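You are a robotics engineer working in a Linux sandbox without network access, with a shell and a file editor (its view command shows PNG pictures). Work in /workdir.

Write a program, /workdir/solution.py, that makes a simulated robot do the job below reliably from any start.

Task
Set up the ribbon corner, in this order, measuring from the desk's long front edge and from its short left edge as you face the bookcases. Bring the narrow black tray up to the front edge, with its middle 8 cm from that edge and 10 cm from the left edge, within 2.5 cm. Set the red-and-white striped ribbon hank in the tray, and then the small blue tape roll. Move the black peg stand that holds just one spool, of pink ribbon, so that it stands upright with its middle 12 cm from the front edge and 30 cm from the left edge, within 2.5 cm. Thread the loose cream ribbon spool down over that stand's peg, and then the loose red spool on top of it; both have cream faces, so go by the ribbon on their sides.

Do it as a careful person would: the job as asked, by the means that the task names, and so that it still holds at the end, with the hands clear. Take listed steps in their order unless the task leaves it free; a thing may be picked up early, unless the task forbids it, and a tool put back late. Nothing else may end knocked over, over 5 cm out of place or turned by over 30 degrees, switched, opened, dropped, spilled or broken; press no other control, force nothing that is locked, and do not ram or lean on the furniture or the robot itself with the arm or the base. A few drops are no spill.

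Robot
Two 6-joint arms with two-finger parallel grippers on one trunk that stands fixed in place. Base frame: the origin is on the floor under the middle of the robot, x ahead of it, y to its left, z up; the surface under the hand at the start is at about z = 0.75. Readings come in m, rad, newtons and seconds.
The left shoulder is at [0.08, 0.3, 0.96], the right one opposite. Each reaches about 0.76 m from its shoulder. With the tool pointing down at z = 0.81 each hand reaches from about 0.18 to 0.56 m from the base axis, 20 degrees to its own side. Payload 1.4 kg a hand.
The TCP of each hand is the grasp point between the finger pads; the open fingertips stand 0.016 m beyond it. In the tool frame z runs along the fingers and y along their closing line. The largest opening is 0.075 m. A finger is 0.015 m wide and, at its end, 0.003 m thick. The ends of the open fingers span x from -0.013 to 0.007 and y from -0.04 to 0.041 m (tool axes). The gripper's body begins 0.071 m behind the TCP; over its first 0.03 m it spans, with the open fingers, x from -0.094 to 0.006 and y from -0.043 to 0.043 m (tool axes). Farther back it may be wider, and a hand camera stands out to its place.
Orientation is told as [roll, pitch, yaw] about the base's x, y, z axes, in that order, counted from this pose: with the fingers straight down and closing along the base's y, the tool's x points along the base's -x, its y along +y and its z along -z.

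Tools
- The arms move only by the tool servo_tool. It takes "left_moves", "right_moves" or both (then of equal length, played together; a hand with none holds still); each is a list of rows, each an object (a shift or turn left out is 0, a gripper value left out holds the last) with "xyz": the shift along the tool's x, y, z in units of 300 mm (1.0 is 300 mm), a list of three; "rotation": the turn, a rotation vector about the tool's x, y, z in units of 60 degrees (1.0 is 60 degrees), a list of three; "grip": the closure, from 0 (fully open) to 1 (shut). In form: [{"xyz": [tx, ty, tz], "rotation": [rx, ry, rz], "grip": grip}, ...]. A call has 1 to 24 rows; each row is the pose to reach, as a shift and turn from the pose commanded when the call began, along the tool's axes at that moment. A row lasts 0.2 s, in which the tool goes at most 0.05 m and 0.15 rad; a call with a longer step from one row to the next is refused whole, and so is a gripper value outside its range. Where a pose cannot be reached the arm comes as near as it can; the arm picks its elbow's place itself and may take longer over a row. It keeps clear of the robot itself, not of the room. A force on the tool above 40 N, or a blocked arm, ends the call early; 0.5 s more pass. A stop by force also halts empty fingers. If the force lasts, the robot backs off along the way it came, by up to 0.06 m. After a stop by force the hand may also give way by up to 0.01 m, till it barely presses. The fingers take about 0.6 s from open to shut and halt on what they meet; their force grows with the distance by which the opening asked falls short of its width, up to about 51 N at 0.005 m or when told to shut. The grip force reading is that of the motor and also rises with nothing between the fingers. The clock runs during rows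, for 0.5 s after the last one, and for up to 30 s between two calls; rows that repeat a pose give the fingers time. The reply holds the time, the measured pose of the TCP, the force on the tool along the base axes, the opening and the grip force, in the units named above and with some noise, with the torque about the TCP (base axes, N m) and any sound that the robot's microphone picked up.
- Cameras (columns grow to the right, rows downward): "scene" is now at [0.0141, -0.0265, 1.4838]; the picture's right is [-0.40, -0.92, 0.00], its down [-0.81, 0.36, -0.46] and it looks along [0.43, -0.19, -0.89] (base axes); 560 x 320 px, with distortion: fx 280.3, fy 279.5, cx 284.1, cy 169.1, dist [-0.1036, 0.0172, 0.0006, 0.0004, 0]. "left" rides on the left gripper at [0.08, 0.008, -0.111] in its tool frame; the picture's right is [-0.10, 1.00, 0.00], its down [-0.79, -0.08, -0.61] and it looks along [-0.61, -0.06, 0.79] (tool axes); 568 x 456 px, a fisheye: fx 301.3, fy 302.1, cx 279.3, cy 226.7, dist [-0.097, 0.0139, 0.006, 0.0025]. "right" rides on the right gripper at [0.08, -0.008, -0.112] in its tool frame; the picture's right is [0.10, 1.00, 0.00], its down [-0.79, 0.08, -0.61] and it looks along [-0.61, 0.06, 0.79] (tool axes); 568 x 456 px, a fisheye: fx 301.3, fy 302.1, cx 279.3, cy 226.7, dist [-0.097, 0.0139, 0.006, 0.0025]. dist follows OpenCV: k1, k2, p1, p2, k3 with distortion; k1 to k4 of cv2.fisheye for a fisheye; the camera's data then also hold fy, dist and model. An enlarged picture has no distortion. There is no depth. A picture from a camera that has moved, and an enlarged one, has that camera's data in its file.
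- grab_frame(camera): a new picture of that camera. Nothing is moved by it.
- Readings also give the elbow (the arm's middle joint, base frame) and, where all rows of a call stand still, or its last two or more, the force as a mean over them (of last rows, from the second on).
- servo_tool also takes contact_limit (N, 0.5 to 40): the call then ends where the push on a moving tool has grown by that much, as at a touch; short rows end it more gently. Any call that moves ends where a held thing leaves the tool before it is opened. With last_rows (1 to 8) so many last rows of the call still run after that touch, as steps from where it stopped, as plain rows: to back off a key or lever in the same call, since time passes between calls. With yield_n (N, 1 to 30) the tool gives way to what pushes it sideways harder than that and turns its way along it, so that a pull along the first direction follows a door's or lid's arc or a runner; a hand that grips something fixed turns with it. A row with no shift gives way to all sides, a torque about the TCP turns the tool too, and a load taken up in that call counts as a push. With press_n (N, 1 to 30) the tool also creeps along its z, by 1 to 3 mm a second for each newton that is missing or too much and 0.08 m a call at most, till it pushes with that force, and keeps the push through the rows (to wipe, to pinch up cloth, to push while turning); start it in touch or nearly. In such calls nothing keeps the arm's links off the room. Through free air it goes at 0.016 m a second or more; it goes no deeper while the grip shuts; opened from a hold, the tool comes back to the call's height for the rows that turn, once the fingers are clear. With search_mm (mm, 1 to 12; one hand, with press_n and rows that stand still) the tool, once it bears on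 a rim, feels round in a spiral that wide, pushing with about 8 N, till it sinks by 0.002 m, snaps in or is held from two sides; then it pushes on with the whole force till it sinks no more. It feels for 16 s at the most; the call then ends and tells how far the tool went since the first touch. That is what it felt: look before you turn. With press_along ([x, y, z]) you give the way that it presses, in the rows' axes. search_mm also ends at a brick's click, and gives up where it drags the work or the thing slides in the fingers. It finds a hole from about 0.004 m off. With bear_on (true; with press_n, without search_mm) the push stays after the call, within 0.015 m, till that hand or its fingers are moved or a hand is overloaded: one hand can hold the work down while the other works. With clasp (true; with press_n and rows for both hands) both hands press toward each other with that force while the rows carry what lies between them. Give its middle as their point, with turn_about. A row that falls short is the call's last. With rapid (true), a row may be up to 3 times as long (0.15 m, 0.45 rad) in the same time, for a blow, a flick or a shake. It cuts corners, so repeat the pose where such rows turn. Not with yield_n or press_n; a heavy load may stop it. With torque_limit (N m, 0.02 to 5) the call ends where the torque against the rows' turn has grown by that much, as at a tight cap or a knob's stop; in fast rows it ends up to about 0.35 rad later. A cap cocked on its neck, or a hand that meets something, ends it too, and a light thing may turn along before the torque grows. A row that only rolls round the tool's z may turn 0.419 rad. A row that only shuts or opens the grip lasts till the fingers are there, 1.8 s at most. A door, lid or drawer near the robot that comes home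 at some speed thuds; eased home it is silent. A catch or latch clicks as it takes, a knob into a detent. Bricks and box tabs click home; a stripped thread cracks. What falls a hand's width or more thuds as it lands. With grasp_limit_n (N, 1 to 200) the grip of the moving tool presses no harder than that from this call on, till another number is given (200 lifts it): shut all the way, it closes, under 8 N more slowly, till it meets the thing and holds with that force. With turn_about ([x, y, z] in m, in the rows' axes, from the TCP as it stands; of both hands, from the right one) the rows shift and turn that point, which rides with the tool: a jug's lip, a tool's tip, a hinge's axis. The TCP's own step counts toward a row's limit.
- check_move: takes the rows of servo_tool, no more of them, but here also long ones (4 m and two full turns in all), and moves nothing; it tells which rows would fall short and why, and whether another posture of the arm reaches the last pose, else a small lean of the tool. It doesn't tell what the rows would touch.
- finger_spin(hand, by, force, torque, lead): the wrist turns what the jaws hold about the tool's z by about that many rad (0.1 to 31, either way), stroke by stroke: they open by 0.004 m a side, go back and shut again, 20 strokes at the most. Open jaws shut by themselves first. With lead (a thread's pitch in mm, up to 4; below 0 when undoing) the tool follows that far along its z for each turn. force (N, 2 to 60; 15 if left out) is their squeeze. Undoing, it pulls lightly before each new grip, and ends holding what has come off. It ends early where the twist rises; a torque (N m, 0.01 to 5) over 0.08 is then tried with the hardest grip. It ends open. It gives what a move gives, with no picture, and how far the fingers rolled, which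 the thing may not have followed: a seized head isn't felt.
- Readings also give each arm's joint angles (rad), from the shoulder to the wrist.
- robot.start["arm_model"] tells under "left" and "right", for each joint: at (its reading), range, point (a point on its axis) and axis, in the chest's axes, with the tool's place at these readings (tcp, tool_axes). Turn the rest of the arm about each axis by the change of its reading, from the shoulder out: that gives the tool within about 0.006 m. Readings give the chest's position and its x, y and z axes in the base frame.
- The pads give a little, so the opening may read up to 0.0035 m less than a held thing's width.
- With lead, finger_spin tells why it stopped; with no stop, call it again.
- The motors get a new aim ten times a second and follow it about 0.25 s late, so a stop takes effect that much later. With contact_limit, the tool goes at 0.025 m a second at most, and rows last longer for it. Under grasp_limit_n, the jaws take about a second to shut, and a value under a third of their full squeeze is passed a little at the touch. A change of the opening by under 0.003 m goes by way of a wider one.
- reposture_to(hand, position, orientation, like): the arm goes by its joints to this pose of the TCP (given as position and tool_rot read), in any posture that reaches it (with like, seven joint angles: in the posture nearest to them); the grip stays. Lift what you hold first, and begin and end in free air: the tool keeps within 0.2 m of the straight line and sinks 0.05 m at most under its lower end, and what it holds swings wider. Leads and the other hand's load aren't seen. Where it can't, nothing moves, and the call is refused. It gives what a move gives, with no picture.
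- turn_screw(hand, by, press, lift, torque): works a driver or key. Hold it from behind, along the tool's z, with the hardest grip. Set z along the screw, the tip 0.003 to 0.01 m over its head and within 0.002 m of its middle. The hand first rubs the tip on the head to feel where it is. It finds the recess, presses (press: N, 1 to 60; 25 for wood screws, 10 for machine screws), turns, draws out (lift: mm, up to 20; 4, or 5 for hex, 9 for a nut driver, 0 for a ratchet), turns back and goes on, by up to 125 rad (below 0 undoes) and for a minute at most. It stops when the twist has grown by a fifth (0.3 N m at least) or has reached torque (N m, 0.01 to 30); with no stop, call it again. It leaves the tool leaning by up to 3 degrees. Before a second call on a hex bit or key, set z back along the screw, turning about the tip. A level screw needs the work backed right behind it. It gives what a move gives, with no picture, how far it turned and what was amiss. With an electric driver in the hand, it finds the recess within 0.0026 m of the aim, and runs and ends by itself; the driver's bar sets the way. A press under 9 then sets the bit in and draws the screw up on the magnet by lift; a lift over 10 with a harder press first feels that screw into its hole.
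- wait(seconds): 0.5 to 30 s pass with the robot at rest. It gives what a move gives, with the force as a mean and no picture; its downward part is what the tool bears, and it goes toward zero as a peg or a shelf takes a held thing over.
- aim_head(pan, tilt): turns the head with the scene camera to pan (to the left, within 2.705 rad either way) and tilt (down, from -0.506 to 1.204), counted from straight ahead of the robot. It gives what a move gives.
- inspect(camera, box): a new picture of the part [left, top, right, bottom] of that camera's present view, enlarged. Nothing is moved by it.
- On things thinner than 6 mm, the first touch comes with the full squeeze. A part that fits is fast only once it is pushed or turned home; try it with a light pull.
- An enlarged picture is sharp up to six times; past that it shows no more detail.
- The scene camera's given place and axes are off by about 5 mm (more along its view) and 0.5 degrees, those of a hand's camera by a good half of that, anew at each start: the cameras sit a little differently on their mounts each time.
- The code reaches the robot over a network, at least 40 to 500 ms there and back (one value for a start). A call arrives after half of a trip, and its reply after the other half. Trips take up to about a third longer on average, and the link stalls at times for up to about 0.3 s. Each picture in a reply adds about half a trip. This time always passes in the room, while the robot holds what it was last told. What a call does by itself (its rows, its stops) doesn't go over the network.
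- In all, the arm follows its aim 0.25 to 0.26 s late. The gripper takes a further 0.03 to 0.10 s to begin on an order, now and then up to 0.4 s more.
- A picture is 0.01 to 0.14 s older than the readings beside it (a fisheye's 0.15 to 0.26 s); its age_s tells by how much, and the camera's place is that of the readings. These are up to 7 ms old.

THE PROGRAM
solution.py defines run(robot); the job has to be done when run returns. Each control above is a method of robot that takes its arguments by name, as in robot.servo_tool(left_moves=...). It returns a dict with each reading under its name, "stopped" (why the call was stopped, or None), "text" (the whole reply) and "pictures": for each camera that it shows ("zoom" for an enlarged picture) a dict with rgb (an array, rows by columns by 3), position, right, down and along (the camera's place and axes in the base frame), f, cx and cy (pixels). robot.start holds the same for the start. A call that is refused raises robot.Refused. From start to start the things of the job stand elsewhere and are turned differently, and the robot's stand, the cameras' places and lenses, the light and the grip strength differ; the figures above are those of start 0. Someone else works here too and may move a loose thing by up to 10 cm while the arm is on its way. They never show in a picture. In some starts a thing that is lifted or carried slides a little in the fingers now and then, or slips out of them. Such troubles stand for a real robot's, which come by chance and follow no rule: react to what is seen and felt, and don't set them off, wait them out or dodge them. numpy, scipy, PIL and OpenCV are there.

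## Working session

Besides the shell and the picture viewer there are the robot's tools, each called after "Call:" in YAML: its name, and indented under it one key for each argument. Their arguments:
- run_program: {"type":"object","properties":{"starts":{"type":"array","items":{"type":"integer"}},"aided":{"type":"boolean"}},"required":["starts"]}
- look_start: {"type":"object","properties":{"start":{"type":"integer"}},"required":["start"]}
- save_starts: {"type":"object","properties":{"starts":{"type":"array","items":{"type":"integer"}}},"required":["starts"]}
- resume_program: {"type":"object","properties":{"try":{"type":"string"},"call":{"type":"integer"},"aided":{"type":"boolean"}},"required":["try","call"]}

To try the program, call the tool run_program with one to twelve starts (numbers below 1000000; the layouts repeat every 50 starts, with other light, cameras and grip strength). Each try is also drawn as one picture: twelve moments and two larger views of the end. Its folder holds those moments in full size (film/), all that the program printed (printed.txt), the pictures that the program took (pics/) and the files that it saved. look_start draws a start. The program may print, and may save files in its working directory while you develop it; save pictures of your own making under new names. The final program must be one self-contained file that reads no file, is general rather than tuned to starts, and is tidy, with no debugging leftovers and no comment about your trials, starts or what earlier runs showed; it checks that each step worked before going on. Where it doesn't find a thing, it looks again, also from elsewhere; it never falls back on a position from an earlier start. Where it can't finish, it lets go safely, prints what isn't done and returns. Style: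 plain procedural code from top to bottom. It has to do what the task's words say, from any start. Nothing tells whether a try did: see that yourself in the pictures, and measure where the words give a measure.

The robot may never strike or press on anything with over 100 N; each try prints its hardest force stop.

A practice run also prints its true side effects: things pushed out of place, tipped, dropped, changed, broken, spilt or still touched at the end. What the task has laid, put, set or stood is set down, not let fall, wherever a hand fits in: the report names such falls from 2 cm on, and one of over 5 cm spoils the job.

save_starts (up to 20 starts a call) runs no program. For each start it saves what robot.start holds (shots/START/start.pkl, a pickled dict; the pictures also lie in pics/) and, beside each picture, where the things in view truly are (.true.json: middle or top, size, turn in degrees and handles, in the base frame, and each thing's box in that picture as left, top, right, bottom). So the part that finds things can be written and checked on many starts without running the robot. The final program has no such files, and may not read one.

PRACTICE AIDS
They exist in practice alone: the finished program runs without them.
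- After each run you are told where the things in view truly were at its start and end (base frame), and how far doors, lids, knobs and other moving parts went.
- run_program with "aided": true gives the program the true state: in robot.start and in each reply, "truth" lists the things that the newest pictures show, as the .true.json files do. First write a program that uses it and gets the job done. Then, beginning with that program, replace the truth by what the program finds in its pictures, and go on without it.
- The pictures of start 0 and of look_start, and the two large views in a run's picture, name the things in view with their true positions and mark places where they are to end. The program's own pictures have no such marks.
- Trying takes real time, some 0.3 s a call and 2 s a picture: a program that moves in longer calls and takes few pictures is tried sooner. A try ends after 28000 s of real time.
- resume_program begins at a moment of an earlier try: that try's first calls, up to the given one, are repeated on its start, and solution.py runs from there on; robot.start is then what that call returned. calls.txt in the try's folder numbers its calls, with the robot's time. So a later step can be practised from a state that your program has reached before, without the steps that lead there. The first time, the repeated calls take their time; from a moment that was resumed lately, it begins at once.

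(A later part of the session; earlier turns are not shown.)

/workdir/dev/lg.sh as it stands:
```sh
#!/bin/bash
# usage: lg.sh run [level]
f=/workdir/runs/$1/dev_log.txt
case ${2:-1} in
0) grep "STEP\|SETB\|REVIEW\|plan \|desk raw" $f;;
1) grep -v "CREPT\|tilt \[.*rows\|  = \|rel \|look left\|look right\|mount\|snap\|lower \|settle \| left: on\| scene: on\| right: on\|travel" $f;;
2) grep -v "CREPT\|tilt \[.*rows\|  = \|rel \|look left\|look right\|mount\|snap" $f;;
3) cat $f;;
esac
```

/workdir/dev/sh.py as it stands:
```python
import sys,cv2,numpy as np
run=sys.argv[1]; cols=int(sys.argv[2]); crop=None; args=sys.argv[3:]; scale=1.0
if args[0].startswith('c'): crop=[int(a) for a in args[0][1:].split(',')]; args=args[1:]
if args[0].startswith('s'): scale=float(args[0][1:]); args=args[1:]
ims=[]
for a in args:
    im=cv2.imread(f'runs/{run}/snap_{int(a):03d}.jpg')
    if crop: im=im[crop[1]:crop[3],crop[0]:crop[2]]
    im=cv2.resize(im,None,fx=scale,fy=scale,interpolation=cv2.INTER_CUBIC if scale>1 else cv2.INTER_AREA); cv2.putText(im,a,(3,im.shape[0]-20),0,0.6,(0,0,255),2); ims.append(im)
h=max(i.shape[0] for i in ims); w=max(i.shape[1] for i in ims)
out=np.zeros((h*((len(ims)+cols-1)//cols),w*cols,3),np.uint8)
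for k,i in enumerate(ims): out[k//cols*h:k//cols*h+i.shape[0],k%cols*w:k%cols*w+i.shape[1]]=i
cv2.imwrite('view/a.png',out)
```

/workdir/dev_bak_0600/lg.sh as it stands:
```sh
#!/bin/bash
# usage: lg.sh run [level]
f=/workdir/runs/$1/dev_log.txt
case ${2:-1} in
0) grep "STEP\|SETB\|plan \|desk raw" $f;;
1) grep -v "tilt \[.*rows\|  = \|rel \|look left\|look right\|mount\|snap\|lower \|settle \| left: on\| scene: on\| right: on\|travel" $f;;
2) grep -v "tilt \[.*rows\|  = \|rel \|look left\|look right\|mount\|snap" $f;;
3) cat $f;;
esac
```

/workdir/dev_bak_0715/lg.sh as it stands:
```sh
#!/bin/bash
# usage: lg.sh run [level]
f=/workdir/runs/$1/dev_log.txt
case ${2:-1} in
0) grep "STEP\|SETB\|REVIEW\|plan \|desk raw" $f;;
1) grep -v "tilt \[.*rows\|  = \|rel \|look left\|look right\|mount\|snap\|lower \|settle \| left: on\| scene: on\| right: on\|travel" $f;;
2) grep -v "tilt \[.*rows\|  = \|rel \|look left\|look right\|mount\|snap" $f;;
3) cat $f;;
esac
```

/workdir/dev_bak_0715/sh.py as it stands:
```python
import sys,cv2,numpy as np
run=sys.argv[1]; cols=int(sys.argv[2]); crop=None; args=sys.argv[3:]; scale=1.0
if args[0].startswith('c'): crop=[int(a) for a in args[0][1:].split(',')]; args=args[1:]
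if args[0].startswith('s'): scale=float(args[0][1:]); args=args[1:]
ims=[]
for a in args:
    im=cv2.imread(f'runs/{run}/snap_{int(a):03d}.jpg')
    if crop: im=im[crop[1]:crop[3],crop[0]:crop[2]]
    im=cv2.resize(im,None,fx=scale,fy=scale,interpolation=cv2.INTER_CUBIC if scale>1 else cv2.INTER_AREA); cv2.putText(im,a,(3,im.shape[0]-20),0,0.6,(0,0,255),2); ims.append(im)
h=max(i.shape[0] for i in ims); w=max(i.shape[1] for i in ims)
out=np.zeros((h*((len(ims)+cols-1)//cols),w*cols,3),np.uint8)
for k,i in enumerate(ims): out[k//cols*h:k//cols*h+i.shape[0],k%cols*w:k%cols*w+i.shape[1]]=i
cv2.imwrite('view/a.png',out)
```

Call:
run_program:
  starts: [32,33,35,37,38,39]

```text
start 32: the program ran to its end; ended at 545 s after 375 calls; force stops 0; side effects: none; picture: runs/036_start32/film.png
truly, at the start (base frame, m): ribbon tray middle [0.615, 0.175, 0.758], turned 0.0 degrees; white packing desk middle [0.705, -0.9, 0.375], turned -90.0 degrees; striped ribbon hank middle [0.422, 0.125, 0.757], turned 151.0 degrees; ribbon tray top [0.615, 0.175, 0.754], turned 0.0 degrees; washi tape roll middle [0.368, 0.037, 0.758], turned -107.0 degrees; tall ribbon stand middle [0.46, -0.074, 0.82], turned 45.0 degrees; ribbon spool middle [0.444, -0.194, 0.762], turned -88.0 degrees; ribbon spool middle [0.287, -0.161, 0.762], turned 120.0 degrees; sheet of tissue paper middle [0.355, -0.39, 0.75], its own corners [[0.255, -0.265, 0.75], [0.255, -0.515, 0.75], [0.455, -0.515, 0.75], [0.455, -0.265, 0.75]], 100% lying open; ribbon spool middle [0.46, -0.074, 0.77], turned 45.0 degrees; flat yellow parcel middle [0.653, -0.428, 0.757], turned -32.0 degrees; flat pink parcel middle [0.658, -0.434, 0.764], turned -31.0 degrees; bubble wrap sheet middle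 [0.649, -0.445, 0.752], turned -90.0 degrees; small filled mailer middle [0.698, -0.427, 0.833], turned -90.0 degrees; crumpled filled mailer middle [0.776, -0.238, 0.85], turned -90.0 degrees
truly, at the end (base frame, m): ribbon tray middle [0.308, 0.144, 0.758], turned 0.0 degrees; white packing desk middle [0.705, -0.9, 0.375], turned -90.0 degrees; striped ribbon hank middle [0.309, 0.145, 0.761], turned 180.0 degrees; ribbon tray top [0.308, 0.144, 0.754], turned 0.0 degrees; washi tape roll middle [0.308, 0.098, 0.762], turned -108.0 degrees; tall ribbon stand middle [0.349, -0.054, 0.82], turned 45.0 degrees; ribbon spool middle [0.348, -0.053, 0.793], turned -88.0 degrees; ribbon spool middle [0.349, -0.055, 0.816], turned 117.0 degrees; sheet of tissue paper middle [0.355, -0.39, 0.75], its own corners [[0.255, -0.265, 0.75], [0.255, -0.515, 0.75], [0.455, -0.515, 0.75], [0.455, -0.265, 0.75]], 100% lying open; flat yellow parcel middle [0.653, -0.428, 0.757], turned -32.0 degrees; flat pink parcel middle [0.658, -0.434, 0.764], turned -31.0 degrees; bubble wrap sheet middle [0.649, -0.445, 0.752], turned -90.0 degrees; small filled mailer middle [0.698, -0.427, 0.833], turned -90.0 degrees; order card middle [0.53, -0.715, 0.75], turned -90.0 degrees; ribbon spool middle [0.349, -0.054, 0.77], turned 45.0 degrees
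Trying again: the left hand was stopped: stopped in row 1 (left hand): the held thing left the tool; the commanded pose is now the measured one
Trying again: the red spool is not where it was
The ribbon corner is set up.

start 33: the program ran to its end; ended at 421 s after 304 calls; force stops 0; side effects: none; picture: runs/036_start33/film.png
truly, at the start (base frame, m): ribbon tray middle [0.543, 0.172, 0.758], turned 0.0 degrees; white packing desk middle [0.755, -0.9, 0.375], turned -90.0 degrees; striped ribbon hank middle [0.466, 0.22, 0.757], turned -61.0 degrees; ribbon tray top [0.543, 0.172, 0.754], turned 0.0 degrees; washi tape roll middle [0.35, 0.017, 0.758], turned 31.0 degrees; tall ribbon stand middle [0.535, -0.075, 0.82], turned 74.0 degrees; ribbon spool middle [0.465, -0.178, 0.762], turned 149.0 degrees; ribbon spool middle [0.354, -0.162, 0.762], turned 105.0 degrees; sheet of tissue paper middle [0.405, -0.39, 0.75], its own corners [[0.305, -0.265, 0.75], [0.305, -0.515, 0.75], [0.505, -0.515, 0.75], [0.505, -0.265, 0.75]], 100% lying open; ribbon spool middle [0.535, -0.075, 0.77], turned 74.0 degrees; flat yellow parcel middle [0.703, -0.428, 0.757], turned -32.0 degrees; flat pink parcel middle [0.708, -0.434, 0.764], turned -31.0 degrees; bubble wrap sheet middle [0.699, -0.445, 0.752], turned -90.0 degrees; small filled mailer middle [0.748, -0.427, 0.833], turned -90.0 degrees; crumpled filled mailer middle [0.826, -0.238, 0.85], turned -90.0 degrees
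truly, at the end (base frame, m): ribbon tray middle [0.358, 0.148, 0.758], turned 0.0 degrees; white packing desk middle [0.755, -0.9, 0.375], turned -90.0 degrees; striped ribbon hank middle [0.357, 0.151, 0.761], turned -179.0 degrees; ribbon tray top [0.358, 0.148, 0.754], turned 0.0 degrees; washi tape roll middle [0.358, 0.105, 0.762], turned 31.0 degrees; tall ribbon stand middle [0.401, -0.051, 0.82], turned 75.0 degrees; ribbon spool middle [0.401, -0.053, 0.793], turned 149.0 degrees; ribbon spool middle [0.401, -0.052, 0.816], turned 105.0 degrees; sheet of tissue paper middle [0.405, -0.39, 0.75], its own corners [[0.305, -0.265, 0.75], [0.305, -0.515, 0.75], [0.505, -0.515, 0.75], [0.505, -0.265, 0.75]], 100% lying open; ribbon spool middle [0.401, -0.051, 0.77], turned 75.0 degrees; flat yellow parcel middle [0.703, -0.428, 0.757], turned -32.0 degrees; flat pink parcel middle [0.708, -0.434, 0.764], turned -31.0 degrees; order card middle [0.58, -0.715, 0.75], turned -90.0 degrees; bubble wrap sheet middle [0.699, -0.445, 0.752], turned -90.0 degrees; small filled mailer middle [0.748, -0.427, 0.833], turned -90.0 degrees
The ribbon corner is set up.

start 35: the program ran to its end; ended at 392 s after 334 calls; force stops 0; side effects: none; picture: runs/036_start35/film.png
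truly, at the start (base frame, m): ribbon tray middle [0.688, 0.152, 0.758], turned 0.0 degrees; white packing desk middle [0.805, -0.85, 0.375], turned -90.0 degrees; striped ribbon hank middle [0.518, 0.191, 0.757], turned 118.0 degrees; ribbon tray top [0.688, 0.152, 0.754], turned 0.0 degrees; washi tape roll middle [0.407, 0.088, 0.758], turned 173.0 degrees; tall ribbon stand middle [0.562, -0.02, 0.82], turned 91.0 degrees; ribbon spool middle [0.525, -0.128, 0.762], turned 120.0 degrees; ribbon spool middle [0.376, -0.108, 0.762], turned 73.0 degrees; sheet of tissue paper middle [0.455, -0.34, 0.75], its own corners [[0.355, -0.215, 0.75], [0.355, -0.465, 0.75], [0.555, -0.465, 0.75], [0.555, -0.215, 0.75]], 100% lying open; ribbon spool middle [0.562, -0.02, 0.77], turned 91.0 degrees; flat yellow parcel middle [0.753, -0.378, 0.757], turned -32.0 degrees; flat pink parcel middle [0.758, -0.384, 0.764], turned -31.0 degrees; bubble wrap sheet middle [0.749, -0.395, 0.752], turned -90.0 degrees; small filled mailer middle [0.798, -0.377, 0.833], turned -90.0 degrees
truly, at the end (base frame, m): ribbon tray middle [0.417, 0.199, 0.758], turned 1.0 degrees; white packing desk middle [0.805, -0.85, 0.375], turned -90.0 degrees; striped ribbon hank middle [0.417, 0.2, 0.761], turned 1.0 degrees; ribbon tray top [0.417, 0.199, 0.754], turned 1.0 degrees; washi tape roll middle [0.417, 0.154, 0.762], turned 175.0 degrees; tall ribbon stand middle [0.451, 0.002, 0.82], turned 91.0 degrees; ribbon spool middle [0.451, 0.002, 0.793], turned 120.0 degrees; ribbon spool middle [0.451, 0.003, 0.816], turned 76.0 degrees; sheet of tissue paper middle [0.455, -0.34, 0.75], its own corners [[0.355, -0.215, 0.75], [0.355, -0.465, 0.75], [0.555, -0.465, 0.75], [0.555, -0.215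, 0.75]], 100% lying open; order card middle [0.63, -0.665, 0.75], turned -90.0 degrees
The ribbon corner is set up.

start 37: the program ran to its end; ended at 330 s after 288 calls; force stops 0; side effects: none; picture: runs/036_start37/film.png
truly, at the start (base frame, m): ribbon tray middle [0.634, 0.106, 0.758], turned 0.0 degrees; white packing desk middle [0.755, -0.95, 0.375], turned -90.0 degrees; striped ribbon hank middle [0.491, 0.053, 0.757], turned 17.0 degrees; ribbon tray top [0.634, 0.106, 0.754], turned 0.0 degrees; washi tape roll middle [0.437, -0.099, 0.758], turned 4.0 degrees; tall ribbon stand middle [0.54, -0.112, 0.82], turned -177.0 degrees; ribbon spool middle [0.512, -0.215, 0.762], turned 48.0 degrees; ribbon spool middle [0.39, -0.231, 0.762], turned -88.0 degrees; sheet of tissue paper middle [0.405, -0.44, 0.75], its own corners [[0.305, -0.315, 0.75], [0.305, -0.565, 0.75], [0.505, -0.565, 0.75], [0.505, -0.315, 0.75]], 100% lying open; ribbon spool middle [0.54, -0.112, 0.77], turned -177.0 degrees; flat yellow parcel middle [0.703, -0.478, 0.757], turned -32.0 degrees; flat pink parcel middle [0.708, -0.484, 0.764], turned -31.0 degrees; bubble wrap sheet middle [0.699, -0.495, 0.752], turned -90.0 degrees; small filled mailer middle [0.748, -0.477, 0.833], turned -90.0 degrees; crumpled filled mailer middle [0.826, -0.288, 0.85], turned -90.0 degrees
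truly, at the end (base frame, m): ribbon tray middle [0.36, 0.096, 0.758], turned -3.0 degrees; white packing desk middle [0.755, -0.95, 0.375], turned -90.0 degrees; striped ribbon hank middle [0.361, 0.096, 0.761], turned -3.0 degrees; ribbon tray top [0.36, 0.096, 0.754], turned -3.0 degrees; washi tape roll middle [0.358, 0.051, 0.762], turned -1.0 degrees; tall ribbon stand middle [0.402, -0.101, 0.82], turned -177.0 degrees; ribbon spool middle [0.402, -0.1, 0.793], turned 48.0 degrees; ribbon spool middle [0.402, -0.101, 0.816], turned -89.0 degrees; sheet of tissue paper middle [0.405, -0.44, 0.75], its own corners [[0.305, -0.315, 0.75], [0.305, -0.565, 0.75], [0.505, -0.565, 0.75], [0.505, -0.315, 0.75]], 100% lying open; ribbon spool middle [0.402, -0.101, 0.77], turned -177.0 degrees; flat yellow parcel middle [0.703, -0.478, 0.757], turned -32.0 degrees; flat pink parcel middle [0.708, -0.484, 0.764], turned -31.0 degrees; bubble wrap sheet middle [0.699, -0.495, 0.752], turned -90.0 degrees; small filled mailer middle [0.748, -0.477, 0.833], turned -90.0 degrees; order card middle [0.58, -0.765, 0.75], turned -90.0 degrees
The ribbon corner is set up.

start 38: the program ran to its end; ended at 449 s after 410 calls; force stops 0; side effects: none; picture: runs/036_start38/film.png
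truly, at the start (base frame, m): ribbon tray middle [0.656, 0.065, 0.758], turned 0.0 degrees; white packing desk middle [0.805, -0.9, 0.375], turned -90.0 degrees; striped ribbon hank middle [0.605, 0.188, 0.757], turned -76.0 degrees; ribbon tray top [0.656, 0.065, 0.754], turned 0.0 degrees; washi tape roll middle [0.566, 0.047, 0.758], turned 84.0 degrees; tall ribbon stand middle [0.586, -0.094, 0.82], turned -40.0 degrees; ribbon spool middle [0.536, -0.196, 0.762], turned -5.0 degrees; ribbon spool middle [0.437, -0.167, 0.762], turned 0.0 degrees; sheet of tissue paper middle [0.455, -0.39, 0.75], its own corners [[0.355, -0.265, 0.75], [0.355, -0.515, 0.75], [0.555, -0.515, 0.75], [0.555, -0.265, 0.75]], 100% lying open; ribbon spool middle [0.586, -0.094, 0.77], turned -40.0 degrees; flat yellow parcel middle [0.753, -0.428, 0.757], turned -32.0 degrees; flat pink parcel middle [0.758, -0.434, 0.764], turned -31.0 degrees; bubble wrap sheet middle [0.749, -0.445, 0.752], turned -90.0 degrees; small filled mailer middle [0.798, -0.427, 0.833], turned -90.0 degrees
truly, at the end (base frame, m): ribbon tray middle [0.421, 0.145, 0.758], turned 0.0 degrees; white packing desk middle [0.805, -0.9, 0.375], turned -90.0 degrees; striped ribbon hank middle [0.419, 0.145, 0.761], turned 180.0 degrees; ribbon tray top [0.421, 0.145, 0.754], turned 0.0 degrees; washi tape roll middle [0.421, 0.101, 0.762], turned 128.0 degrees; tall ribbon stand middle [0.449, -0.056, 0.82], turned -40.0 degrees; ribbon spool middle [0.448, -0.056, 0.793], turned 10.0 degrees; ribbon spool middle [0.45, -0.056, 0.816], turned 0.0 degrees; sheet of tissue paper middle [0.455, -0.39, 0.75], its own corners [[0.355, -0.265, 0.75], [0.355, -0.515, 0.75], [0.555, -0.515, 0.75], [0.555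, -0.265, 0.75]], 100% lying open; ribbon spool middle [0.449, -0.056, 0.77], turned -40.0 degrees; order card middle [0.63, -0.715, 0.75], turned -90.0 degrees
Trying again: the tray is not where it was
The ribbon corner is set up.

start 39: the program ran to its end; ended at 340 s after 301 calls; force stops 0; side effects: none; picture: runs/036_start39/film.png
truly, at the start (base frame, m): ribbon tray middle [0.532, 0.15, 0.758], turned 0.0 degrees; white packing desk middle [0.705, -0.9, 0.375], turned -90.0 degrees; striped ribbon hank middle [0.451, 0.159, 0.757], turned -121.0 degrees; ribbon tray top [0.532, 0.15, 0.754], turned 0.0 degrees; washi tape roll middle [0.431, 0.08, 0.758], turned -42.0 degrees; tall ribbon stand middle [0.493, -0.055, 0.82], turned -85.0 degrees; ribbon spool middle [0.47, -0.16, 0.762], turned -86.0 degrees; ribbon spool middle [0.338, -0.159, 0.762], turned -69.0 degrees; sheet of tissue paper middle [0.355, -0.39, 0.75], its own corners [[0.255, -0.265, 0.75], [0.255, -0.515, 0.75], [0.455, -0.515, 0.75], [0.455, -0.265, 0.75]], 100% lying open; ribbon spool middle [0.493, -0.055, 0.77], turned -85.0 degrees; flat yellow parcel middle [0.653, -0.428, 0.757], turned -32.0 degrees; flat pink parcel middle [0.658, -0.434, 0.764], turned -31.0 degrees; bubble wrap sheet middle [0.649, -0.445, 0.752], turned -90.0 degrees; small filled mailer middle [0.698, -0.427, 0.833], turned -90.0 degrees; crumpled filled mailer middle [0.776, -0.238, 0.85], turned -90.0 degrees
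truly, at the end (base frame, m): ribbon tray middle [0.313, 0.147, 0.758], turned -1.0 degrees; white packing desk middle [0.705, -0.9, 0.375], turned -90.0 degrees; striped ribbon hank middle [0.314, 0.146, 0.761], turned -179.0 degrees; ribbon tray top [0.313, 0.147, 0.754], turned -1.0 degrees; washi tape roll middle [0.314, 0.191, 0.762], turned -42.0 degrees; tall ribbon stand middle [0.347, -0.052, 0.82], turned -83.0 degrees; ribbon spool middle [0.348, -0.053, 0.793], turned -86.0 degrees; ribbon spool middle [0.348, -0.052, 0.816], turned -69.0 degrees; sheet of tissue paper middle [0.355, -0.39, 0.75], its own corners [[0.255, -0.265, 0.75], [0.255, -0.515, 0.75], [0.455, -0.515, 0.75], [0.455, -0.265, 0.75]], 100% lying open; flat yellow parcel middle [0.653, -0.428, 0.757], turned -32.0 degrees; flat pink parcel middle [0.658, -0.434, 0.764], turned -31.0 degrees; bubble wrap sheet middle [0.649, -0.445, 0.752], turned -90.0 degrees; small filled mailer middle [0.698, -0.427, 0.833], turned -90.0 degrees; order card middle [0.53, -0.715, 0.75], turned -90.0 degrees; ribbon spool middle [0.347, -0.052, 0.77], turned -83.0 degrees
The ribbon corner is set up.
```

```bash
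cd /workdir; cp solution.py /tmp/solution_keep.py; for s in 32 33 35 37 38 39; do echo "== $s"; grep "SETB\|agreed=False\|wrong=True" runs/036_start$s/dev_log.txt; grep CREPT runs/036_start$s/dev_log.txt | sort -k4 -n -r | head -3; done; grep CREPT runs/036_start33/dev_log.txt | awk 'NR%6==0'
```

```text
== 32
  91.8 SETBACK the left hand was stopped: stopped in row 1 (left hand): the held thing left the tool; the commanded pose is now the measured one
 103.9 REVIEW agreed=True went wrong=True []
 445.0 SETBACK the red spool is not where it was
 458.8 REVIEW agreed=False went wrong=True [('stand', 4), ('cream spool', 4), ('red spool', 70)]
 177.8    CREPT left 1.3 [1.  0.7 0.4] [-5.4  2.5 -1.8] elbow 86
 491.0    CREPT right 1.2 [ 0.4 -0.9  0.7] [-3.3 -0.9 -0.6] elbow 104
 480.0    CREPT right 1.1 [ 0.  -0.9  0.7] [-3.3 -1.1 -0. ] elbow 103
== 33
 174.8    CREPT right 1.9 [-1.4 -1.3 -0.3] [ 2. -1. -0.] elbow 61
 174.8    CREPT right 1.8 [-1.3 -1.3 -0.1] [ 1.8 -0.8  0. ] elbow 61
 138.0    CREPT right 1.7 [-1.5 -0.8  0.4] [ 0.4  1.2 -1.9] elbow 87
== 35
  17.5    CREPT left 1.2 [-1.2  0.2  0. ] [ 0.5 -4.2 -2.5] elbow 33
 132.4    CREPT right 1.1 [ 1.  -0.3 -0.3] [ 0.3 -0.8  1.7] elbow 72
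 331.3    CREPT right 1.0 [-0.5  0.8 -0.4] [ 0.6 -1.3  2. ] elbow 100
== 37
 232.3    CREPT left 1.4 [-1.2 -0.5  0.3] [ 0.9 -0.6 -1.2] elbow 90
 206.3    CREPT right 1.4 [-0.4  1.3 -0.4] [ 0.9 -3.  -1.1] elbow 55
 228.8    CREPT left 1.3 [-1.2 -0.6  0.3] [ 1.6 -2.3 -0.7] elbow 90
== 38
 154.7 SETBACK the tray is not where it was
 177.2 REVIEW agreed=True went wrong=True []
 150.3    CREPT right 1.6 [-1.3 -0.5  0.8] [-1.9 -2.   1.5] elbow 62
 331.9    CREPT right 1.5 [ 0.3 -1.2  0.7] [ 0.1 -0.7 -0. ] elbow 55
 227.9    CREPT right 1.5 [-1.3 -0.2  0.8] [-2.1 -0.5  0.9] elbow 65
== 39
  18.9    CREPT left 1.3 [ 0.4 -0.7  1. ] [ 1.1  1.8 -0.2] elbow 46
 132.6    CREPT left 1.1 [ 0.2 -0.9  0.6] [-1.4  0.7  0.6] elbow 122
  60.1    CREPT left 1.1 [ 0.7 -0.5  0.8] [0.2 1.8 2.6] elbow 85
  46.4    CREPT left 1.4 [-1.3  0.1  0.4] [-1.3 -0.5 -0.1] elbow 49
  80.8    CREPT left 0.5 [-0.3  0.2 -0.3] [ 0.3  0.2 -1.3] elbow 67
 119.2    CREPT left 0.5 [-0.3  0.3  0.1] [-2.8  1.5 -0. ] elbow 94
 149.3    CREPT right 1.3 [-1.2 -0.5  0. ] [ 0.8  0.1 -0.7] elbow 88
 174.8    CREPT right 1.8 [-1.3 -1.3 -0.1] [ 1.8 -0.8  0. ] elbow 61
 218.1    CREPT right 0.9 [-0.8  0.3 -0.1] [-0.6 -0.5 -2.1] elbow 48
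 253.8    CREPT right 0.8 [ 0.1 -0.7  0.3] [-0.4  0.4 -1.2] elbow 65
 284.7    CREPT left 0.7 [-0.7  0.   0.2] [-0.8  0.7 -0.7] elbow 95
 340.7    CREPT right 0.8 [-0.2 -0.7  0.1] [-2.2  0.3  0.7] elbow 102
 371.6    CREPT left 0.8 [-0.6  0.6  0. ] [-1.   0.5 -0.7] elbow 94
```

```bash
cd /workdir; grep "CREPT\|STEP\|shut\|over rim\|at grip" runs/036_start33/dev_log.txt | head -90
```

```text
   9.2 STEP tray
  19.5    CREPT left 0.8 [-0.6  0.4 -0.4] [-1.7  0.9 -0.4] elbow 26
  22.0    CREPT left 0.6 [-0.6  0.   0.2] [-1.6  0.9 -0. ] elbow 42
  24.1    CREPT left 0.5 [-0.5  0.1  0. ] [-2.2  0.6 -0.1] elbow 48
  33.4    CREPT left 1.0 [-0.9  0.4  0.2] [-0.9  1.3 -0.1] elbow 50
  33.4   over rim: miss [-0.4  0.5 -1. ]
  42.6    CREPT left 0.7 [-0.5  0.4  0.1] [-2.3  1.4 -0.5] elbow 51
  42.6   at grip: seen=True miss [ 1.   1.2 -1.1]
  44.7   shut: 0.0555 force 32.6
  46.4    CREPT left 1.4 [-1.3  0.1  0.4] [-1.3 -0.5 -0.1] elbow 49
  52.5    CREPT left 1.1 [-0.9  0.5  0.2] [-1.8  0.9 -0.2] elbow 111
  52.5    CREPT left 1.1 [-0.9  0.5  0.3] [-1.8  0.9 -0.3] elbow 111
  55.1    CREPT left 0.8 [-0.7  0.2  0.1] [-1.  -0.3  0.2] elbow 112
  68.8 STEP hank
  74.7    CREPT left 0.2 [-0.1  0.2  0.1] [-1.3  0.6 -1.5] elbow 64
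  76.7    CREPT left 0.2 [-0.1 -0.1  0.1] [ 0.6 -0.6 -1.4] elbow 66
  80.8    CREPT left 0.5 [-0.3  0.2 -0.3] [ 0.3  0.2 -1.3] elbow 67
  80.8   over rim: miss [-0.1  0.4 -1.3]
  87.5    CREPT left 0.3 [-0.3 -0.   0.1] [ 0.6 -0.5 -0.5] elbow 68
  87.5   at grip: seen=True miss [ 0.5 -0.7  1.8]
  90.0   shut: 0.0429 force 28.8
 101.3    CREPT left 0.4 [-0.1  0.1 -0.4] [-2.  -0.1  0.1] elbow 97
 106.7    CREPT left 0.5 [-0.4  0.3 -0. ] [-0.9  0.6  0.7] elbow 97
 109.7    CREPT left 0.5 [-0.1  0.5 -0.2] [-1.2  1.1 -1. ] elbow 97
 111.4    CREPT left 0.4 [-0.1  0.4 -0.1] [-1.7  0.8 -0.8] elbow 97
 119.2    CREPT left 0.5 [-0.3  0.3  0.1] [-2.8  1.5 -0. ] elbow 94
 119.2    CREPT left 0.5 [-0.3  0.3  0. ] [-2.9  1.4  0. ] elbow 94
 127.2 STEP roll
 133.3    CREPT right 1.5 [-1.4 -0.4 -0. ] [ 1.2 -0.3 -1.2] elbow 73
 135.9    CREPT right 1.2 [-1.1 -0.2  0.5] [-0.9  2.4 -1.7] elbow 87
 138.0    CREPT right 1.7 [-1.5 -0.8  0.4] [ 0.4  1.2 -1.9] elbow 87
 141.2    CREPT right 1.1 [-1.  -0.2  0.4] [ 1.4  1.  -0.8] elbow 88
 141.2   over rim: miss [ 0.8 -1.  -0.9]
 149.3    CREPT right 1.3 [-1.2 -0.5  0. ] [ 0.8  0.1 -0.7] elbow 88
 149.3   at grip: seen=True miss [0.2 0.7 0.2]
 151.5   shut: 0.0348 force 32.8
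 153.1    CREPT right 1.4 [-1.3 -0.6 -0.3] [ 0.2  0.4 -1.1] elbow 88
 158.3    CREPT right 1.4 [-1.3 -0.3  0.1] [ 0.8  1.1 -0.7] elbow 62
 158.3    CREPT right 1.4 [-1.3 -0.3  0.1] [ 0.7  1.2 -0.7] elbow 62
 163.2    CREPT right 1.5 [-1.3 -0.4  0.5] [ 0.1  1.4 -0.4] elbow 64
 168.8    CREPT right 1.4 [-1.3 -0.4  0.1] [-0.3  1.1 -1.8] elbow 64
 174.8    CREPT right 1.8 [-1.3 -1.3 -0.1] [ 1.8 -0.8  0. ] elbow 61
 174.8    CREPT right 1.9 [-1.4 -1.3 -0.3] [ 2. -1. -0.] elbow 61
 183.6 STEP stand
 190.4    CREPT right 0.8 [-0.7  0.2 -0.3] [ 0.7  1.5 -0.2] elbow 34
 192.4    CREPT right 0.7 [-0.6  0.2 -0.2] [-0.3  0.3 -1.8] elbow 41
 198.1    CREPT right 0.7 [-0.6  0.2 -0.3] [ 0.3 -0.4  0.5] elbow 43
 198.1   over rim: miss [0.9 1.2 1.1]
 213.6    CREPT right 0.8 [-0.8  0.2 -0.2] [-0.6 -0.8 -1.3] elbow 51
 213.6   at grip: seen=True miss [0.6 1.7 1.3]
 216.4   shut: 0.0067 force 46.6
 218.1    CREPT right 0.9 [-0.8  0.3 -0.1] [-0.6 -0.5 -2.1] elbow 48
 222.4    CREPT right 0.9 [-0.9  0.1 -0.1] [ 1.2 -0.8 -0.4] elbow 86
 222.4    CREPT right 0.9 [-0.9  0.1 -0.1] [ 1.2 -0.7 -0.4] elbow 86
 226.2    CREPT right 0.8 [-0.8  0.3  0. ] [ 0.9  0.5 -1. ] elbow 87
 238.7 STEP cream spool
 246.0    CREPT left 0.8 [-0.8  0.3 -0. ] [-2.8 -0.1 -0.6] elbow 95
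 246.0    CREPT left 0.9 [-0.9  0.3 -0.1] [-2.8 -0.1 -0.5] elbow 95
 253.8    CREPT right 0.8 [ 0.1 -0.7  0.3] [-0.4  0.4 -1.2] elbow 65
 255.7    CREPT right 0.8 [ 0.2 -0.7  0.2] [-1.9  1.4  0.1] elbow 68
 261.1    CREPT right 0.8 [ 0.3 -0.7  0.2] [-1.2  0.4 -1.8] elbow 68
 261.1   over rim: miss [-0.8 -0.6  1.2]
 273.0    CREPT right 0.8 [ 0.3 -0.7  0. ] [ 0.1  0.6 -2. ] elbow 69
 273.0   at grip: seen=True miss [ 1.1 -1.1 -0.1]
 275.0   shut: 0.0651 force 32.0
 276.6    CREPT right 0.8 [ 0.5 -0.5  0.1] [-1.8  0.5 -1.1] elbow 69
 282.3    CREPT left 0.7 [-0.7  0.2  0.2] [-0.9  0.8 -0.8] elbow 95
 284.7    CREPT left 0.7 [-0.7  0.   0.2] [-0.8  0.7 -0.7] elbow 95
 290.9    CREPT left 0.7 [-0.7  0.1  0.2] [-0.7  0.5 -0.4] elbow 95
 296.9    CREPT left 0.8 [-0.7  0.1  0.1] [-0.7  0.3 -0.2] elbow 95
 322.9 STEP red spool
 330.9    CREPT left 1.1 [-0.9  0.3  0.6] [-0.9  0.2  0.6] elbow 95
 330.9    CREPT left 1.1 [-0.9  0.3  0.5] [-0.9  0.1  0.6] elbow 95
 338.7    CREPT right 0.7 [ 0.2 -0.5  0.5] [-2.2  0.3 -1.8] elbow 101
 340.7    CREPT right 0.8 [-0.2 -0.7  0.1] [-2.2  0.3  0.7] elbow 102
 343.7    CREPT right 0.7 [ 0.1 -0.6  0.4] [-2.4  0.3 -1.2] elbow 103
 343.7   over rim: miss [-0.4  0.2  0.3]
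 354.2    CREPT right 1.0 [ 0.1 -1.   0.2] [-2.2  0.4 -1.5] elbow 104
 354.2   at grip: seen=True miss [-0.7 -0.8  1.4]
 355.9   shut: 0.067 force 31.6
 357.5    CREPT right 0.6 [ 0.4 -0.5 -0. ] [-1.9 -0.1 -0.4] elbow 103
 363.2    CREPT left 0.9 [-0.6  0.6 -0. ] [-1.5 -1.   0.1] elbow 94
 365.5    CREPT left 0.9 [-0.6  0.6 -0. ] [-1.6  0.8  0.3] elbow 94
 371.6    CREPT left 0.8 [-0.6  0.6  0. ] [-1.   0.5 -0.7] elbow 94
 377.6    CREPT left 0.9 [-0.6  0.7 -0.1] [-1.   0.2 -0.4] elbow 94
 381.4    CREPT left 0.9 [-0.6  0.6 -0. ] [-0.9  0.  -0.1] elbow 94
 387.4    CREPT left 0.8 [-0.5  0.6 -0. ] [-1.6 -0.2 -0.5] elbow 94
 392.2    CREPT left 0.9 [-0.7  0.6  0.1] [-1.6 -0.4 -0.3] elbow 94
```

```bash
cd /workdir; dev/lg.sh 036_start38 3 | awk '$1>125 && $1<200' | cut -c1-220
```

```text
 128.4    CREPT right 0.8 [-0.7  0.2  0.4] [-1.5 -0.8  0.3] elbow 21
 128.4    mount [-6.03 -2.46 -0.07] share 0.92
 128.4     snap 27 roll 0.92
 128.4    rel roll [ 98.6  -1.8 130.7] zoom=False
 128.4    roll: tilt [ 0.7 -2.7] pos [1.5 4.6 2.1] rows=5 chi=0
 128.4   look right: ['roll'] shift 4 errors [ 0.3 -0.  -0.2 -0.4 -0.1  0.2] [-0.5  0.1 -0. ]
 130.4    CREPT right 0.8 [-0.7  0.2  0.4] [-2.5  0.2  0. ] elbow 43
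 130.4    mount [-6.02 -2.49 -0.07] share 0.98
 130.4     snap 28 roll 0.95
 130.4    rel roll [32.4 -5.7 57.4] zoom=False
 130.4     snap 28 hank 0.61
 130.4    rel hank [ 55.  155.4  20.1] zoom=False
 130.4    roll: tilt [-0.7 -1.6] pos [-7.3 -0.7 -1. ] rows=5 chi=3
 130.4    hank: tilt [0.6 0.8] pos [-2.7 13.7 -8.9] rows=5 chi=13
 130.4   look right: ['roll', 'hank'] shift 11 errors [ 1.8 -0.2  0.7 -1.9 -3.9  0.2] [-9.9  0.1 -0.1]
 131.9    CREPT right 0.9 [-0.6  0.4  0.5] [-2.3  0.6  1. ] elbow 39
 131.9    mount [-5.99 -2.46 -0.08] share 0.99
 131.9     snap 29 tray 0.91
 131.9    rel tray [ 45.5 170.4  18.6] zoom=False
 131.9     snap 29 roll 0.97
 131.9    rel roll [16.4 -3.  33.3] zoom=False
 131.9     snap 29 hank 0.71
 131.9    rel hank [ 43.7 162.4   8.5] zoom=False
 131.9    roll: tilt [0.9 0.9] pos [-0.1 -1.2  0.4] rows=5 chi=0
 131.9    hank: tilt [-0.1  0.1] pos [-2.2  3.2  0.6] rows=5 chi=2
 131.9    tray: tilt [-1.1  1. ] pos [ 1.6 -7.4  5.7] rows=5 chi=6
 131.9   look right: ['tray', 'roll', 'hank'] shift 1 errors [ 1.6 -0.4  0.9 -1.8 -3.4 -0.1] [-9.1  0.3  0. ]
 134.9   settle right n=1 miss=[ 0.5 -0.   1.1] twist=0.3
 134.9    CREPT right 1.0 [-0.7  0.2  0.6] [-2.5 -0.5  0.9] elbow 39
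 134.9     snap 30 roll 0.95
 134.9    rel roll [14.7 -0.8 25.1] zoom=False
 134.9     snap 30 hank 0.70
 134.9    rel hank [ 41.2 162.8  -0.6] zoom=False
 134.9    roll: tilt [0.8 0.6] pos [-0.  -0.1 -0. ] rows=5 chi=0
 134.9    hank: tilt [-0. -0.] pos [-3.1  4.4 -1.5] rows=5 chi=2
 134.9   look right: ['roll', 'hank'] shift 1 errors [ 1.6 -0.3  0.9 -1.8 -3.4 -0. ] [-9.5  0.1  0. ]
 134.9   over rim: miss [-1.2 -0.3 -0.7]
 134.9   lower right off=[-0.6 -0.1  8.7] F=[-3.3, -1.9, 0.2]
 136.2   lower right off=[-0.3  1.2  3.2] F=[0.4, 0.6, 1.1]
 137.2   lower right off=[-0.8 -0.   2.2] F=[-11.1, -6.5, 0.9]
 138.2   lower right off=[0.9 0.2 1.4] F=[0.2, 0.5, 1.5]
 139.2   lower right off=[ 0.2 -0.1 -0.8] F=[1.5, 1.4, 1.3]
 139.2   lower right off=[ 0.2 -0.1  6.5] F=[1.5, 1.4, 1.3]
 140.2   lower right off=[-0.8  0.1  2.3] F=[-7.2, -3.7, -0.4]
 141.2   lower right off=[-0.4  0.5  1.8] F=[-0.1, 0.3, 1.0]
 142.2   lower right off=[-0.7 -1.1 -2.1] F=[-2.7, -1.2, 1.6]
 142.2   settle right n=0 miss=[0.7 1.1 1.1] twist=0.4
 142.2    CREPT right 0.9 [-0.7  0.3  0.5] [-1.9 -0.9  1. ] elbow 39
 142.2     snap 31 roll 0.96
 142.2    rel roll [3.4 1.  9.7] zoom=True
 142.2    roll: tilt [0.7 0.5] pos [ 1.8  0.3 -1. ] rows=5 chi=1
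 142.2   look right: ['roll'] shift 1 errors [ 1.6 -0.2  0.8 -1.7 -3.3  0.1] [-8.6  0.3 -0.1]
 142.2   at grip: seen=True miss [-0.9  1.3 -1.6]
 143.8   shut: 0.035 force 34.4
 145.2    CREPT right 0.9 [-0.8 -0.   0.5] [-1.1 -0.2  0.8] elbow 38
 145.2     snap 32 roll 1.00
 145.2    in hand roll: [ 0.3  0.  -1.1] rot [0.  0.3 0. ] at [3.4 0.3 7.8]
 145.2  travel right to [0.415 0.101 0.801 1.577 0.668 0.   ] z=0.801 stops=2 cost=0.18
 150.3   settle right n=1 miss=[0.8 0.9 0. ] twist=0.2
 150.3    CREPT right 1.5 [-1.3 -0.7  0.6] [-1.5 -2.1  1.5] elbow 62
 150.3     snap 33 roll 1.00
 150.3    in hand roll: [ 0.3  0.  -0.3] rot [0.  0.1 0. ] at [3.7 0.4 7.5]
 150.3    CREPT right 1.6 [-1.3 -0.5  0.8] [-1.9 -2.   1.5] elbow 62
 150.3     snap 34 tray 0.63
 150.3    rel tray [-13.8   3.9  59.2] zoom=False
 150.3    tray: tilt [-2.1 -3.7] pos [ 4.1 -1.   1.1] rows=5 chi=11
 150.3   look right: ['tray'] shift 3 errors [ 1.6 -0.2  0.3 -1.7 -3.8  0.3] [-9.5  0.2 -0.1]
 150.3   over compartment: [ 5.7 -2.  26.2]
 150.3   lower right off=[ 5.5 -2.3 10.7] F=[-3.6, -4.5, 1.1]
 151.7   lower right off=[ 0.1 -1.   6.5] F=[5.0, 3.7, -2.0]
 152.7   lower right off=[1.1 1.1 6.3] F=[5.1, 3.4, -1.6]
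 153.7   lower right off=[ 1.2 -0.5  2.9] F=[0.7, 1.1, 1.4]
 154.7   lower right off=[ 0.3  0.4 -1.2] F=[-5.0, -3.7, 1.6]
 154.7    CREPT right 1.4 [-1.3 -0.1  0.7] [-2.4 -2.1  0.7] elbow 64
 154.7     snap 35 tray 0.48
 154.7   look right: [] shift 0 errors [ 1.6 -0.2  0.3 -1.7 -3.8  0.3] [-9.5  0.2 -0.1]
 154.7    CREPT right 1.4 [-1.3 -0.1  0.7] [-2.4 -2.1  0.6] elbow 64
 154.7     snap 36 tray 0.47
 154.7   look right: [] shift 0 errors [ 1.6 -0.2  0.3 -1.7 -3.8  0.3] [-9.5  0.2 -0.1]
 154.7 SETBACK the tray is not where it was
 155.9  travel right to [ 0.557  0.053  0.786  0.786  0.669 -0.004] z=0.801 stops=2 cost=0.24
 160.5   lower right off=[-1.3 -1.5 19.7] F=[0.2, 1.4, 1.6]
 161.5   lower right off=[-0.8 -1.7 14.8] F=[-6.0, -3.2, 0.7]
 162.5   lower right off=[-1.6 -0.1  6.9] F=[-6.3, -4.3, 1.0]
 163.6   lower right off=[2.8 0.3 3. ] F=[-4.4, -1.9, 1.4]
 164.6   lower right off=[2.6 0.5 2.9] F=[-6.4, -5.0, 1.7]
 165.6   lower right off=[1.8 2.1 3. ] F=[-7.4, -4.2, 1.4]
 166.6   lower right off=[2.8 0.6 2.9] F=[0.4, 0.2, 2.3]
 170.2  travel right to [ 0.33 -0.43  0.92 -0.   -0.    0.  ] z=0.920 stops=2 cost=0.53
 177.2     snap 37 tray 0.78
 177.2     snap 37 hank 0.95
 177.2     snap 37 roll 0.61
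 177.2     snap 37 stand 0.92
 177.2     snap 37 cream spool 0.90
 177.2     snap 37 red spool 1.00
 177.2 REVIEW agreed=True went wrong=True []
 177.2   = tray [0.4149 0.1485 0.7582] yaw 0.2 rel [ 0.0922 -0.1031]
 177.2   = stand [ 0.5808 -0.0864  0.75  ] yaw 0.0 rel [ 0.256  -0.3395]
 177.2   = roll [0.5594 0.0532 0.7581] yaw 0.0 rel [ 0.2358 -0.1997]
 177.2   = red spool [ 0.4337 -0.1603  0.7615] yaw 0.0 rel [ 0.1082 -0.4121]
 177.2   = cream spool [ 0.5325 -0.188   0.7615] yaw 0.0 rel [ 0.2069 -0.4406]
 177.2   = hank [0.4138 0.1495 0.7615] yaw 179.6 rel [ 0.0911 -0.1021]
 177.2 STEP roll
 177.2  plan roll: cost 0.55 right pick [ 0.556  0.05   0.77   0.785  0.663 -0.   ] place [0.415 0.099 0.774 1.573 0.663 0.   ] width 0.036
 177.2  travel right to [ 0.556  0.05   0.823  0.785  0.663 -0.   ] z=0.923 stops=2 cost=0.52
 182.9    CREPT right 1.0 [-0.9  0.2  0.4] [-1.6 -2.2  0.1] elbow 26
 182.9     snap 38 roll 0.92
 182.9    rel roll [ 91.2  -5.6 134.7] zoom=False
 182.9    roll: tilt [ 0.7 -2.9] pos [-4.1  1.6  1.1] rows=5 chi=1
 182.9   look right: ['roll'] shift 5 errors [ 0.4 -0.2  0.1  0.1 -0.1  0.2] [-1.9 -0.8 -0. ]
 184.9    CREPT right 1.2 [-1.1  0.3  0.3] [-1.9 -1.2  0.5] elbow 41
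 184.9     snap 39 roll 0.94
 184.9    rel roll [31.6 -3.1 54.9] zoom=False
 184.9     snap 39 hank 0.59
 184.9    rel hank [ 55.5 157.5  15.6] zoom=False
 184.9    roll: tilt [-0.6 -2.1] pos [-5.2  1.7 -0.3] rows=5 chi=2
 184.9    hank: tilt [0.8 0.9] pos [-1.  15.5 -9.5] rows=5 chi=13
 184.9   look right: ['roll', 'hank'] shift 11 errors [ 1.9 -0.2  0.4 -1.1 -4.5 -0.2] [-10.7   0.7  -0.2]
 186.4    CREPT right 1.1 [-0.5  0.4  0.9] [-1.7  0.2  0.7] elbow 38
 186.4     snap 40 roll 0.93
 186.4    rel roll [21.8  0.9 33.6] zoom=False
 186.4     snap 40 hank 0.67
 186.4    rel hank [ 47.  172.9  13.4] zoom=False
 186.4    roll: tilt [1.6 0.3] pos [ 0.3 -1.8  0.7] rows=5 chi=1
 186.4    hank: tilt [-0.2  0.1] pos [-0.5 -4.6  2.5] rows=5 chi=1
 186.4   look right: ['roll', 'hank'] shift 2 errors [ 1.7 -0.2  0.5 -1.3 -4.  -0.1] [-11.1  -0.4  -0.1]
 190.3   settle right n=2 miss=[-0.6  0.2 -0. ] twist=0.6
 190.3    CREPT right 1.2 [-1.   0.4  0.6] [-2.1  0.4 -0.9] elbow 39
 190.3     snap 41 roll 0.93
 190.3    rel roll [14.8  3.1 25.1] zoom=False
 190.3     snap 41 hank 0.71
 190.3    rel hank [ 42.2 170.9  -0.3] zoom=False
 190.3    hank: tilt [0. 0.] pos [ 0.6 -2.  -0.6] rows=5 chi=0
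 190.3    roll: tilt [1.2 0.6] pos [ 1.1 -2.2 -0.7] rows=5 chi=1
 190.3   look right: ['roll', 'hank'] shift 2 errors [ 1.5 -0.1  0.5 -1.3 -3.8 -0.1] [-11.1  -1.   -0.2]
 190.3   over rim: miss [-1.3  3.5 -0.4]
 196.6   settle right n=6 miss=[0.6 1.1 2. ] twist=0.2
 196.6    CREPT right 1.0 [-0.8  0.5  0.4] [-2.1 -0.4 -0.2] elbow 39
 196.6     snap 42 roll 0.92
 196.6    rel roll [14.2 -1.4 25.1] zoom=False
 196.6     snap 42 hank 0.66
 196.6    rel hank [ 41.6 165.8  -0.1] zoom=False
 196.6    roll: tilt [1.  0.6] pos [-0.5  1.1  0.3] rows=5 chi=0
 196.6    hank: tilt [-0.  0.] pos [-0.2  1.3  0. ] rows=5 chi=0
 196.6   look right: ['roll', 'hank'] shift 1 errors [ 1.6 -0.1  0.5 -1.3 -3.8 -0.1] [-11.2  -0.8  -0.2]
 196.6   over rim: miss [-1.7 -0.8 -0.8]
 196.6   lower right off=[-1.1 -0.1  8.3] F=[1.9, 0.3, -1.0]
 198.1   lower right off=[ 2.5  1.  12.2] F=[-12.3, -7.8, 0.8]
 199.1   lower right off=[ 0.7  2.4 11.4] F=[-3.5, -2.6, 1.7]
```

```bash
cd /workdir; python3 dev/sh.py 036_start38 2 34 35 46 47; dev/lg.sh 036_start38 3 | awk '$1>200 && $1<260' | grep "snap\|compart" | cut -c1-120; cat dev/p3_find.py | head -75
```

```text
 207.2     snap 43 roll 0.93
 207.2     snap 43 hank 0.70
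 216.5     snap 44 roll 0.96
 219.5     snap 45 roll 1.00
 225.5     snap 46 roll 1.00
 225.5     snap 47 tray 0.95
 225.5   over compartment: [ 5.4 -1.8 23.5]
 227.9     snap 48 tray 0.94
 227.9   over compartment: [-1.6 -0.7 15.5]
 229.1     snap 49 roll 1.00
 229.1     snap 50 tray 0.93
 229.1   over compartment: [-1.  -0.1 24.8]
 234.5     snap 51 tray 0.96
 234.5   over compartment: [-1.  -1.  13.5]
 239.7     snap 52 tray 0.98
 239.7   over compartment: [ 1.3 -0.7  0.9]
 243.7     snap 53 tray 1.00
 243.7     snap 53 roll 0.96
 243.7     snap 53 hank 0.73
 243.7     snap 54 set
 251.4     snap 55 tray 0.80
 251.4     snap 55 hank 0.95
 251.4     snap 55 roll 0.80
 251.4     snap 55 stand 0.92
 251.4     snap 55 cream spool 0.94
 251.4     snap 55 red spool 0.99
 258.4     snap 56 stand 0.94
 259.8     snap 57 stand 0.93
# ---------------------------------------------------------------- finding things in a picture

REST_HEIGHT = {"tray": TRAY_SIZE[2] / 2, "hank": HANK_SIZE[2] / 2, "roll": ROLL_HEIGHT / 2,
               "spool": SPOOL_HEIGHT / 2, "stand": 0.0}
GOOD_SHARE = {"tray": 0.6, "hank": 0.5, "roll": 0.6, "spool": 0.55, "stand": 0.6}


def kind_of(name):
    return name.split()[-1]


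def lies_in(tray, position):
    return tray is not None and np.all(np.abs(apply(inverse(tray), position)) < TRAY_SIZE / 2 + [0, 0, 0.008])


def is_threaded(things, name):
    return (name in SPOOLS and name in things and "stand" in things
            and norm(things[name][:2, 3] - things["stand"][:2, 3]) < 0.012 and things[name][2, 3] > DESK_Z + STACK_BASE)


def shapes_of(kind, position, things):
    """The shapes that a kind of thing may show at a position among these things, the likeliest first."""
    if kind == "stand":
        threaded = sum(is_threaded(things, name) for name in SPOOLS)
        return [partial(bare_stand_edges, threaded=threaded) if threaded else stand_edges]
    shapes = {"tray": [tray_edges], "roll": [roll_edges], "spool": [spool_edges],
              "hank": [partial(hank_edges, slant=slant) for slant in (STRIPE_SLANT, -STRIPE_SLANT)]}[kind]
    return [upper_part(shape) for shape in shapes] if kind != "tray" and lies_in(things.get("tray"), position) else shapes


def match(view, kind, guesses, reach, things, tilt=0.08, height=0.02):
    """The best fit of a kind of thing within reach of the guesses, as pose, share and covariance."""
    results = []
    for rank, shape in enumerate(shapes_of(kind, guesses[0][:3, 3], things)):
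        guess = slide_to_match(view, shape, guesses, reach)
        if height < 0.01:
            guess = frame(guess[:3, :3], point_at_height(view, project(view, guess[:3, 3]), guesses[0][2, 3]))
        result = fit(view, shape, guess, min(reach, 0.006), 0.001 if kind == "hank" else tilt, height,
                     spin=0.3 if kind in ("tray", "hank") else 0.001)
        results.append((result[1] - 0.15 * rank - 0.6 * abs(yaw_of(result[0] @ inverse(guess))), result))
    return max(results, key=lambda result: result[0])[1]


def likeness(view, kind, spots):
    """How much the picture looks as if such a thing stood at each of these spots."""
    def layer(which, offsets):
        pixels = project(view, spots[:, None] + offsets)
        usable = in_picture(view, pixels) & (sample(view["hidden"], pixels) == 0)
        return sample(view["layers"], pixels)[..., which] * usable

    if kind == "tray":
        return np.clip(layer(DARK, np.vstack([ring(0.01, 0.0, 4), ring(0.022, 0.0, 8)])) - 0.55, 0, 0.2).mean(1)
    if kind == "roll":
        return np.clip(layer(BLUE, ring(0.015, ROLL_HEIGHT / 2, 12)), 0, 0.25).mean(1)
    if kind == "hank":
        red = np.clip(layer(RED, np.vstack([ring(r, HANK_SIZE[2] / 2, 9) for r in (0.005, 0.012)])), 0, 0.4)
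        return red.mean(1) * red.std(1) * 4
    if kind == "spool":
        top = SPOOL_HEIGHT / 2
        return layer(DARK, ring(0.002, top, 4)).mean(1) - np.sort(layer(DARK, ring(0.014, top, 10)), 1)[:, -2]
    heights = np.linspace(0.045, 0.13, 7)[:, None] * UP
    across = 0.011 * unit(np.cross(UP, view["position"] - spots))[:, None]
    beside = np.maximum(layer(DARK, heights + across), layer(DARK, heights - across))
    foot = layer(DARK, ring(0.02, STAND_FOOT + SPOOL_HEIGHT, 8))
    tip = layer(DARK, np.array([[0, 0, STAND_HEIGHT + 0.02]]))[:, 0]
    return np.clip(layer(DARK, heights) - beside, 0, 0.5).mean(1) - 0.3 * np.clip(np.median(foot, 1), 0, 1) - 0.05 * tip


def search(view, kind, desk, things, tilt=0.01, height=0.002):
    """The poses of the things of a kind that rest on the desk's left end, best first."""
    xs, ys = np.arange(0.0, WORK_AREA[0], 0.004), np.arange(-WORK_AREA[1], 0.0, 0.004)
    grid = np.stack([*np.meshgrid(xs, ys, indexing="ij"), np.full((len(xs), len(ys)), REST_HEIGHT[kind])], -1)
    spots = apply(desk, grid.reshape(-1, 3))
    scores = likeness(view, kind, spots)
    if kind in ("tray", "hank", "roll"):
```

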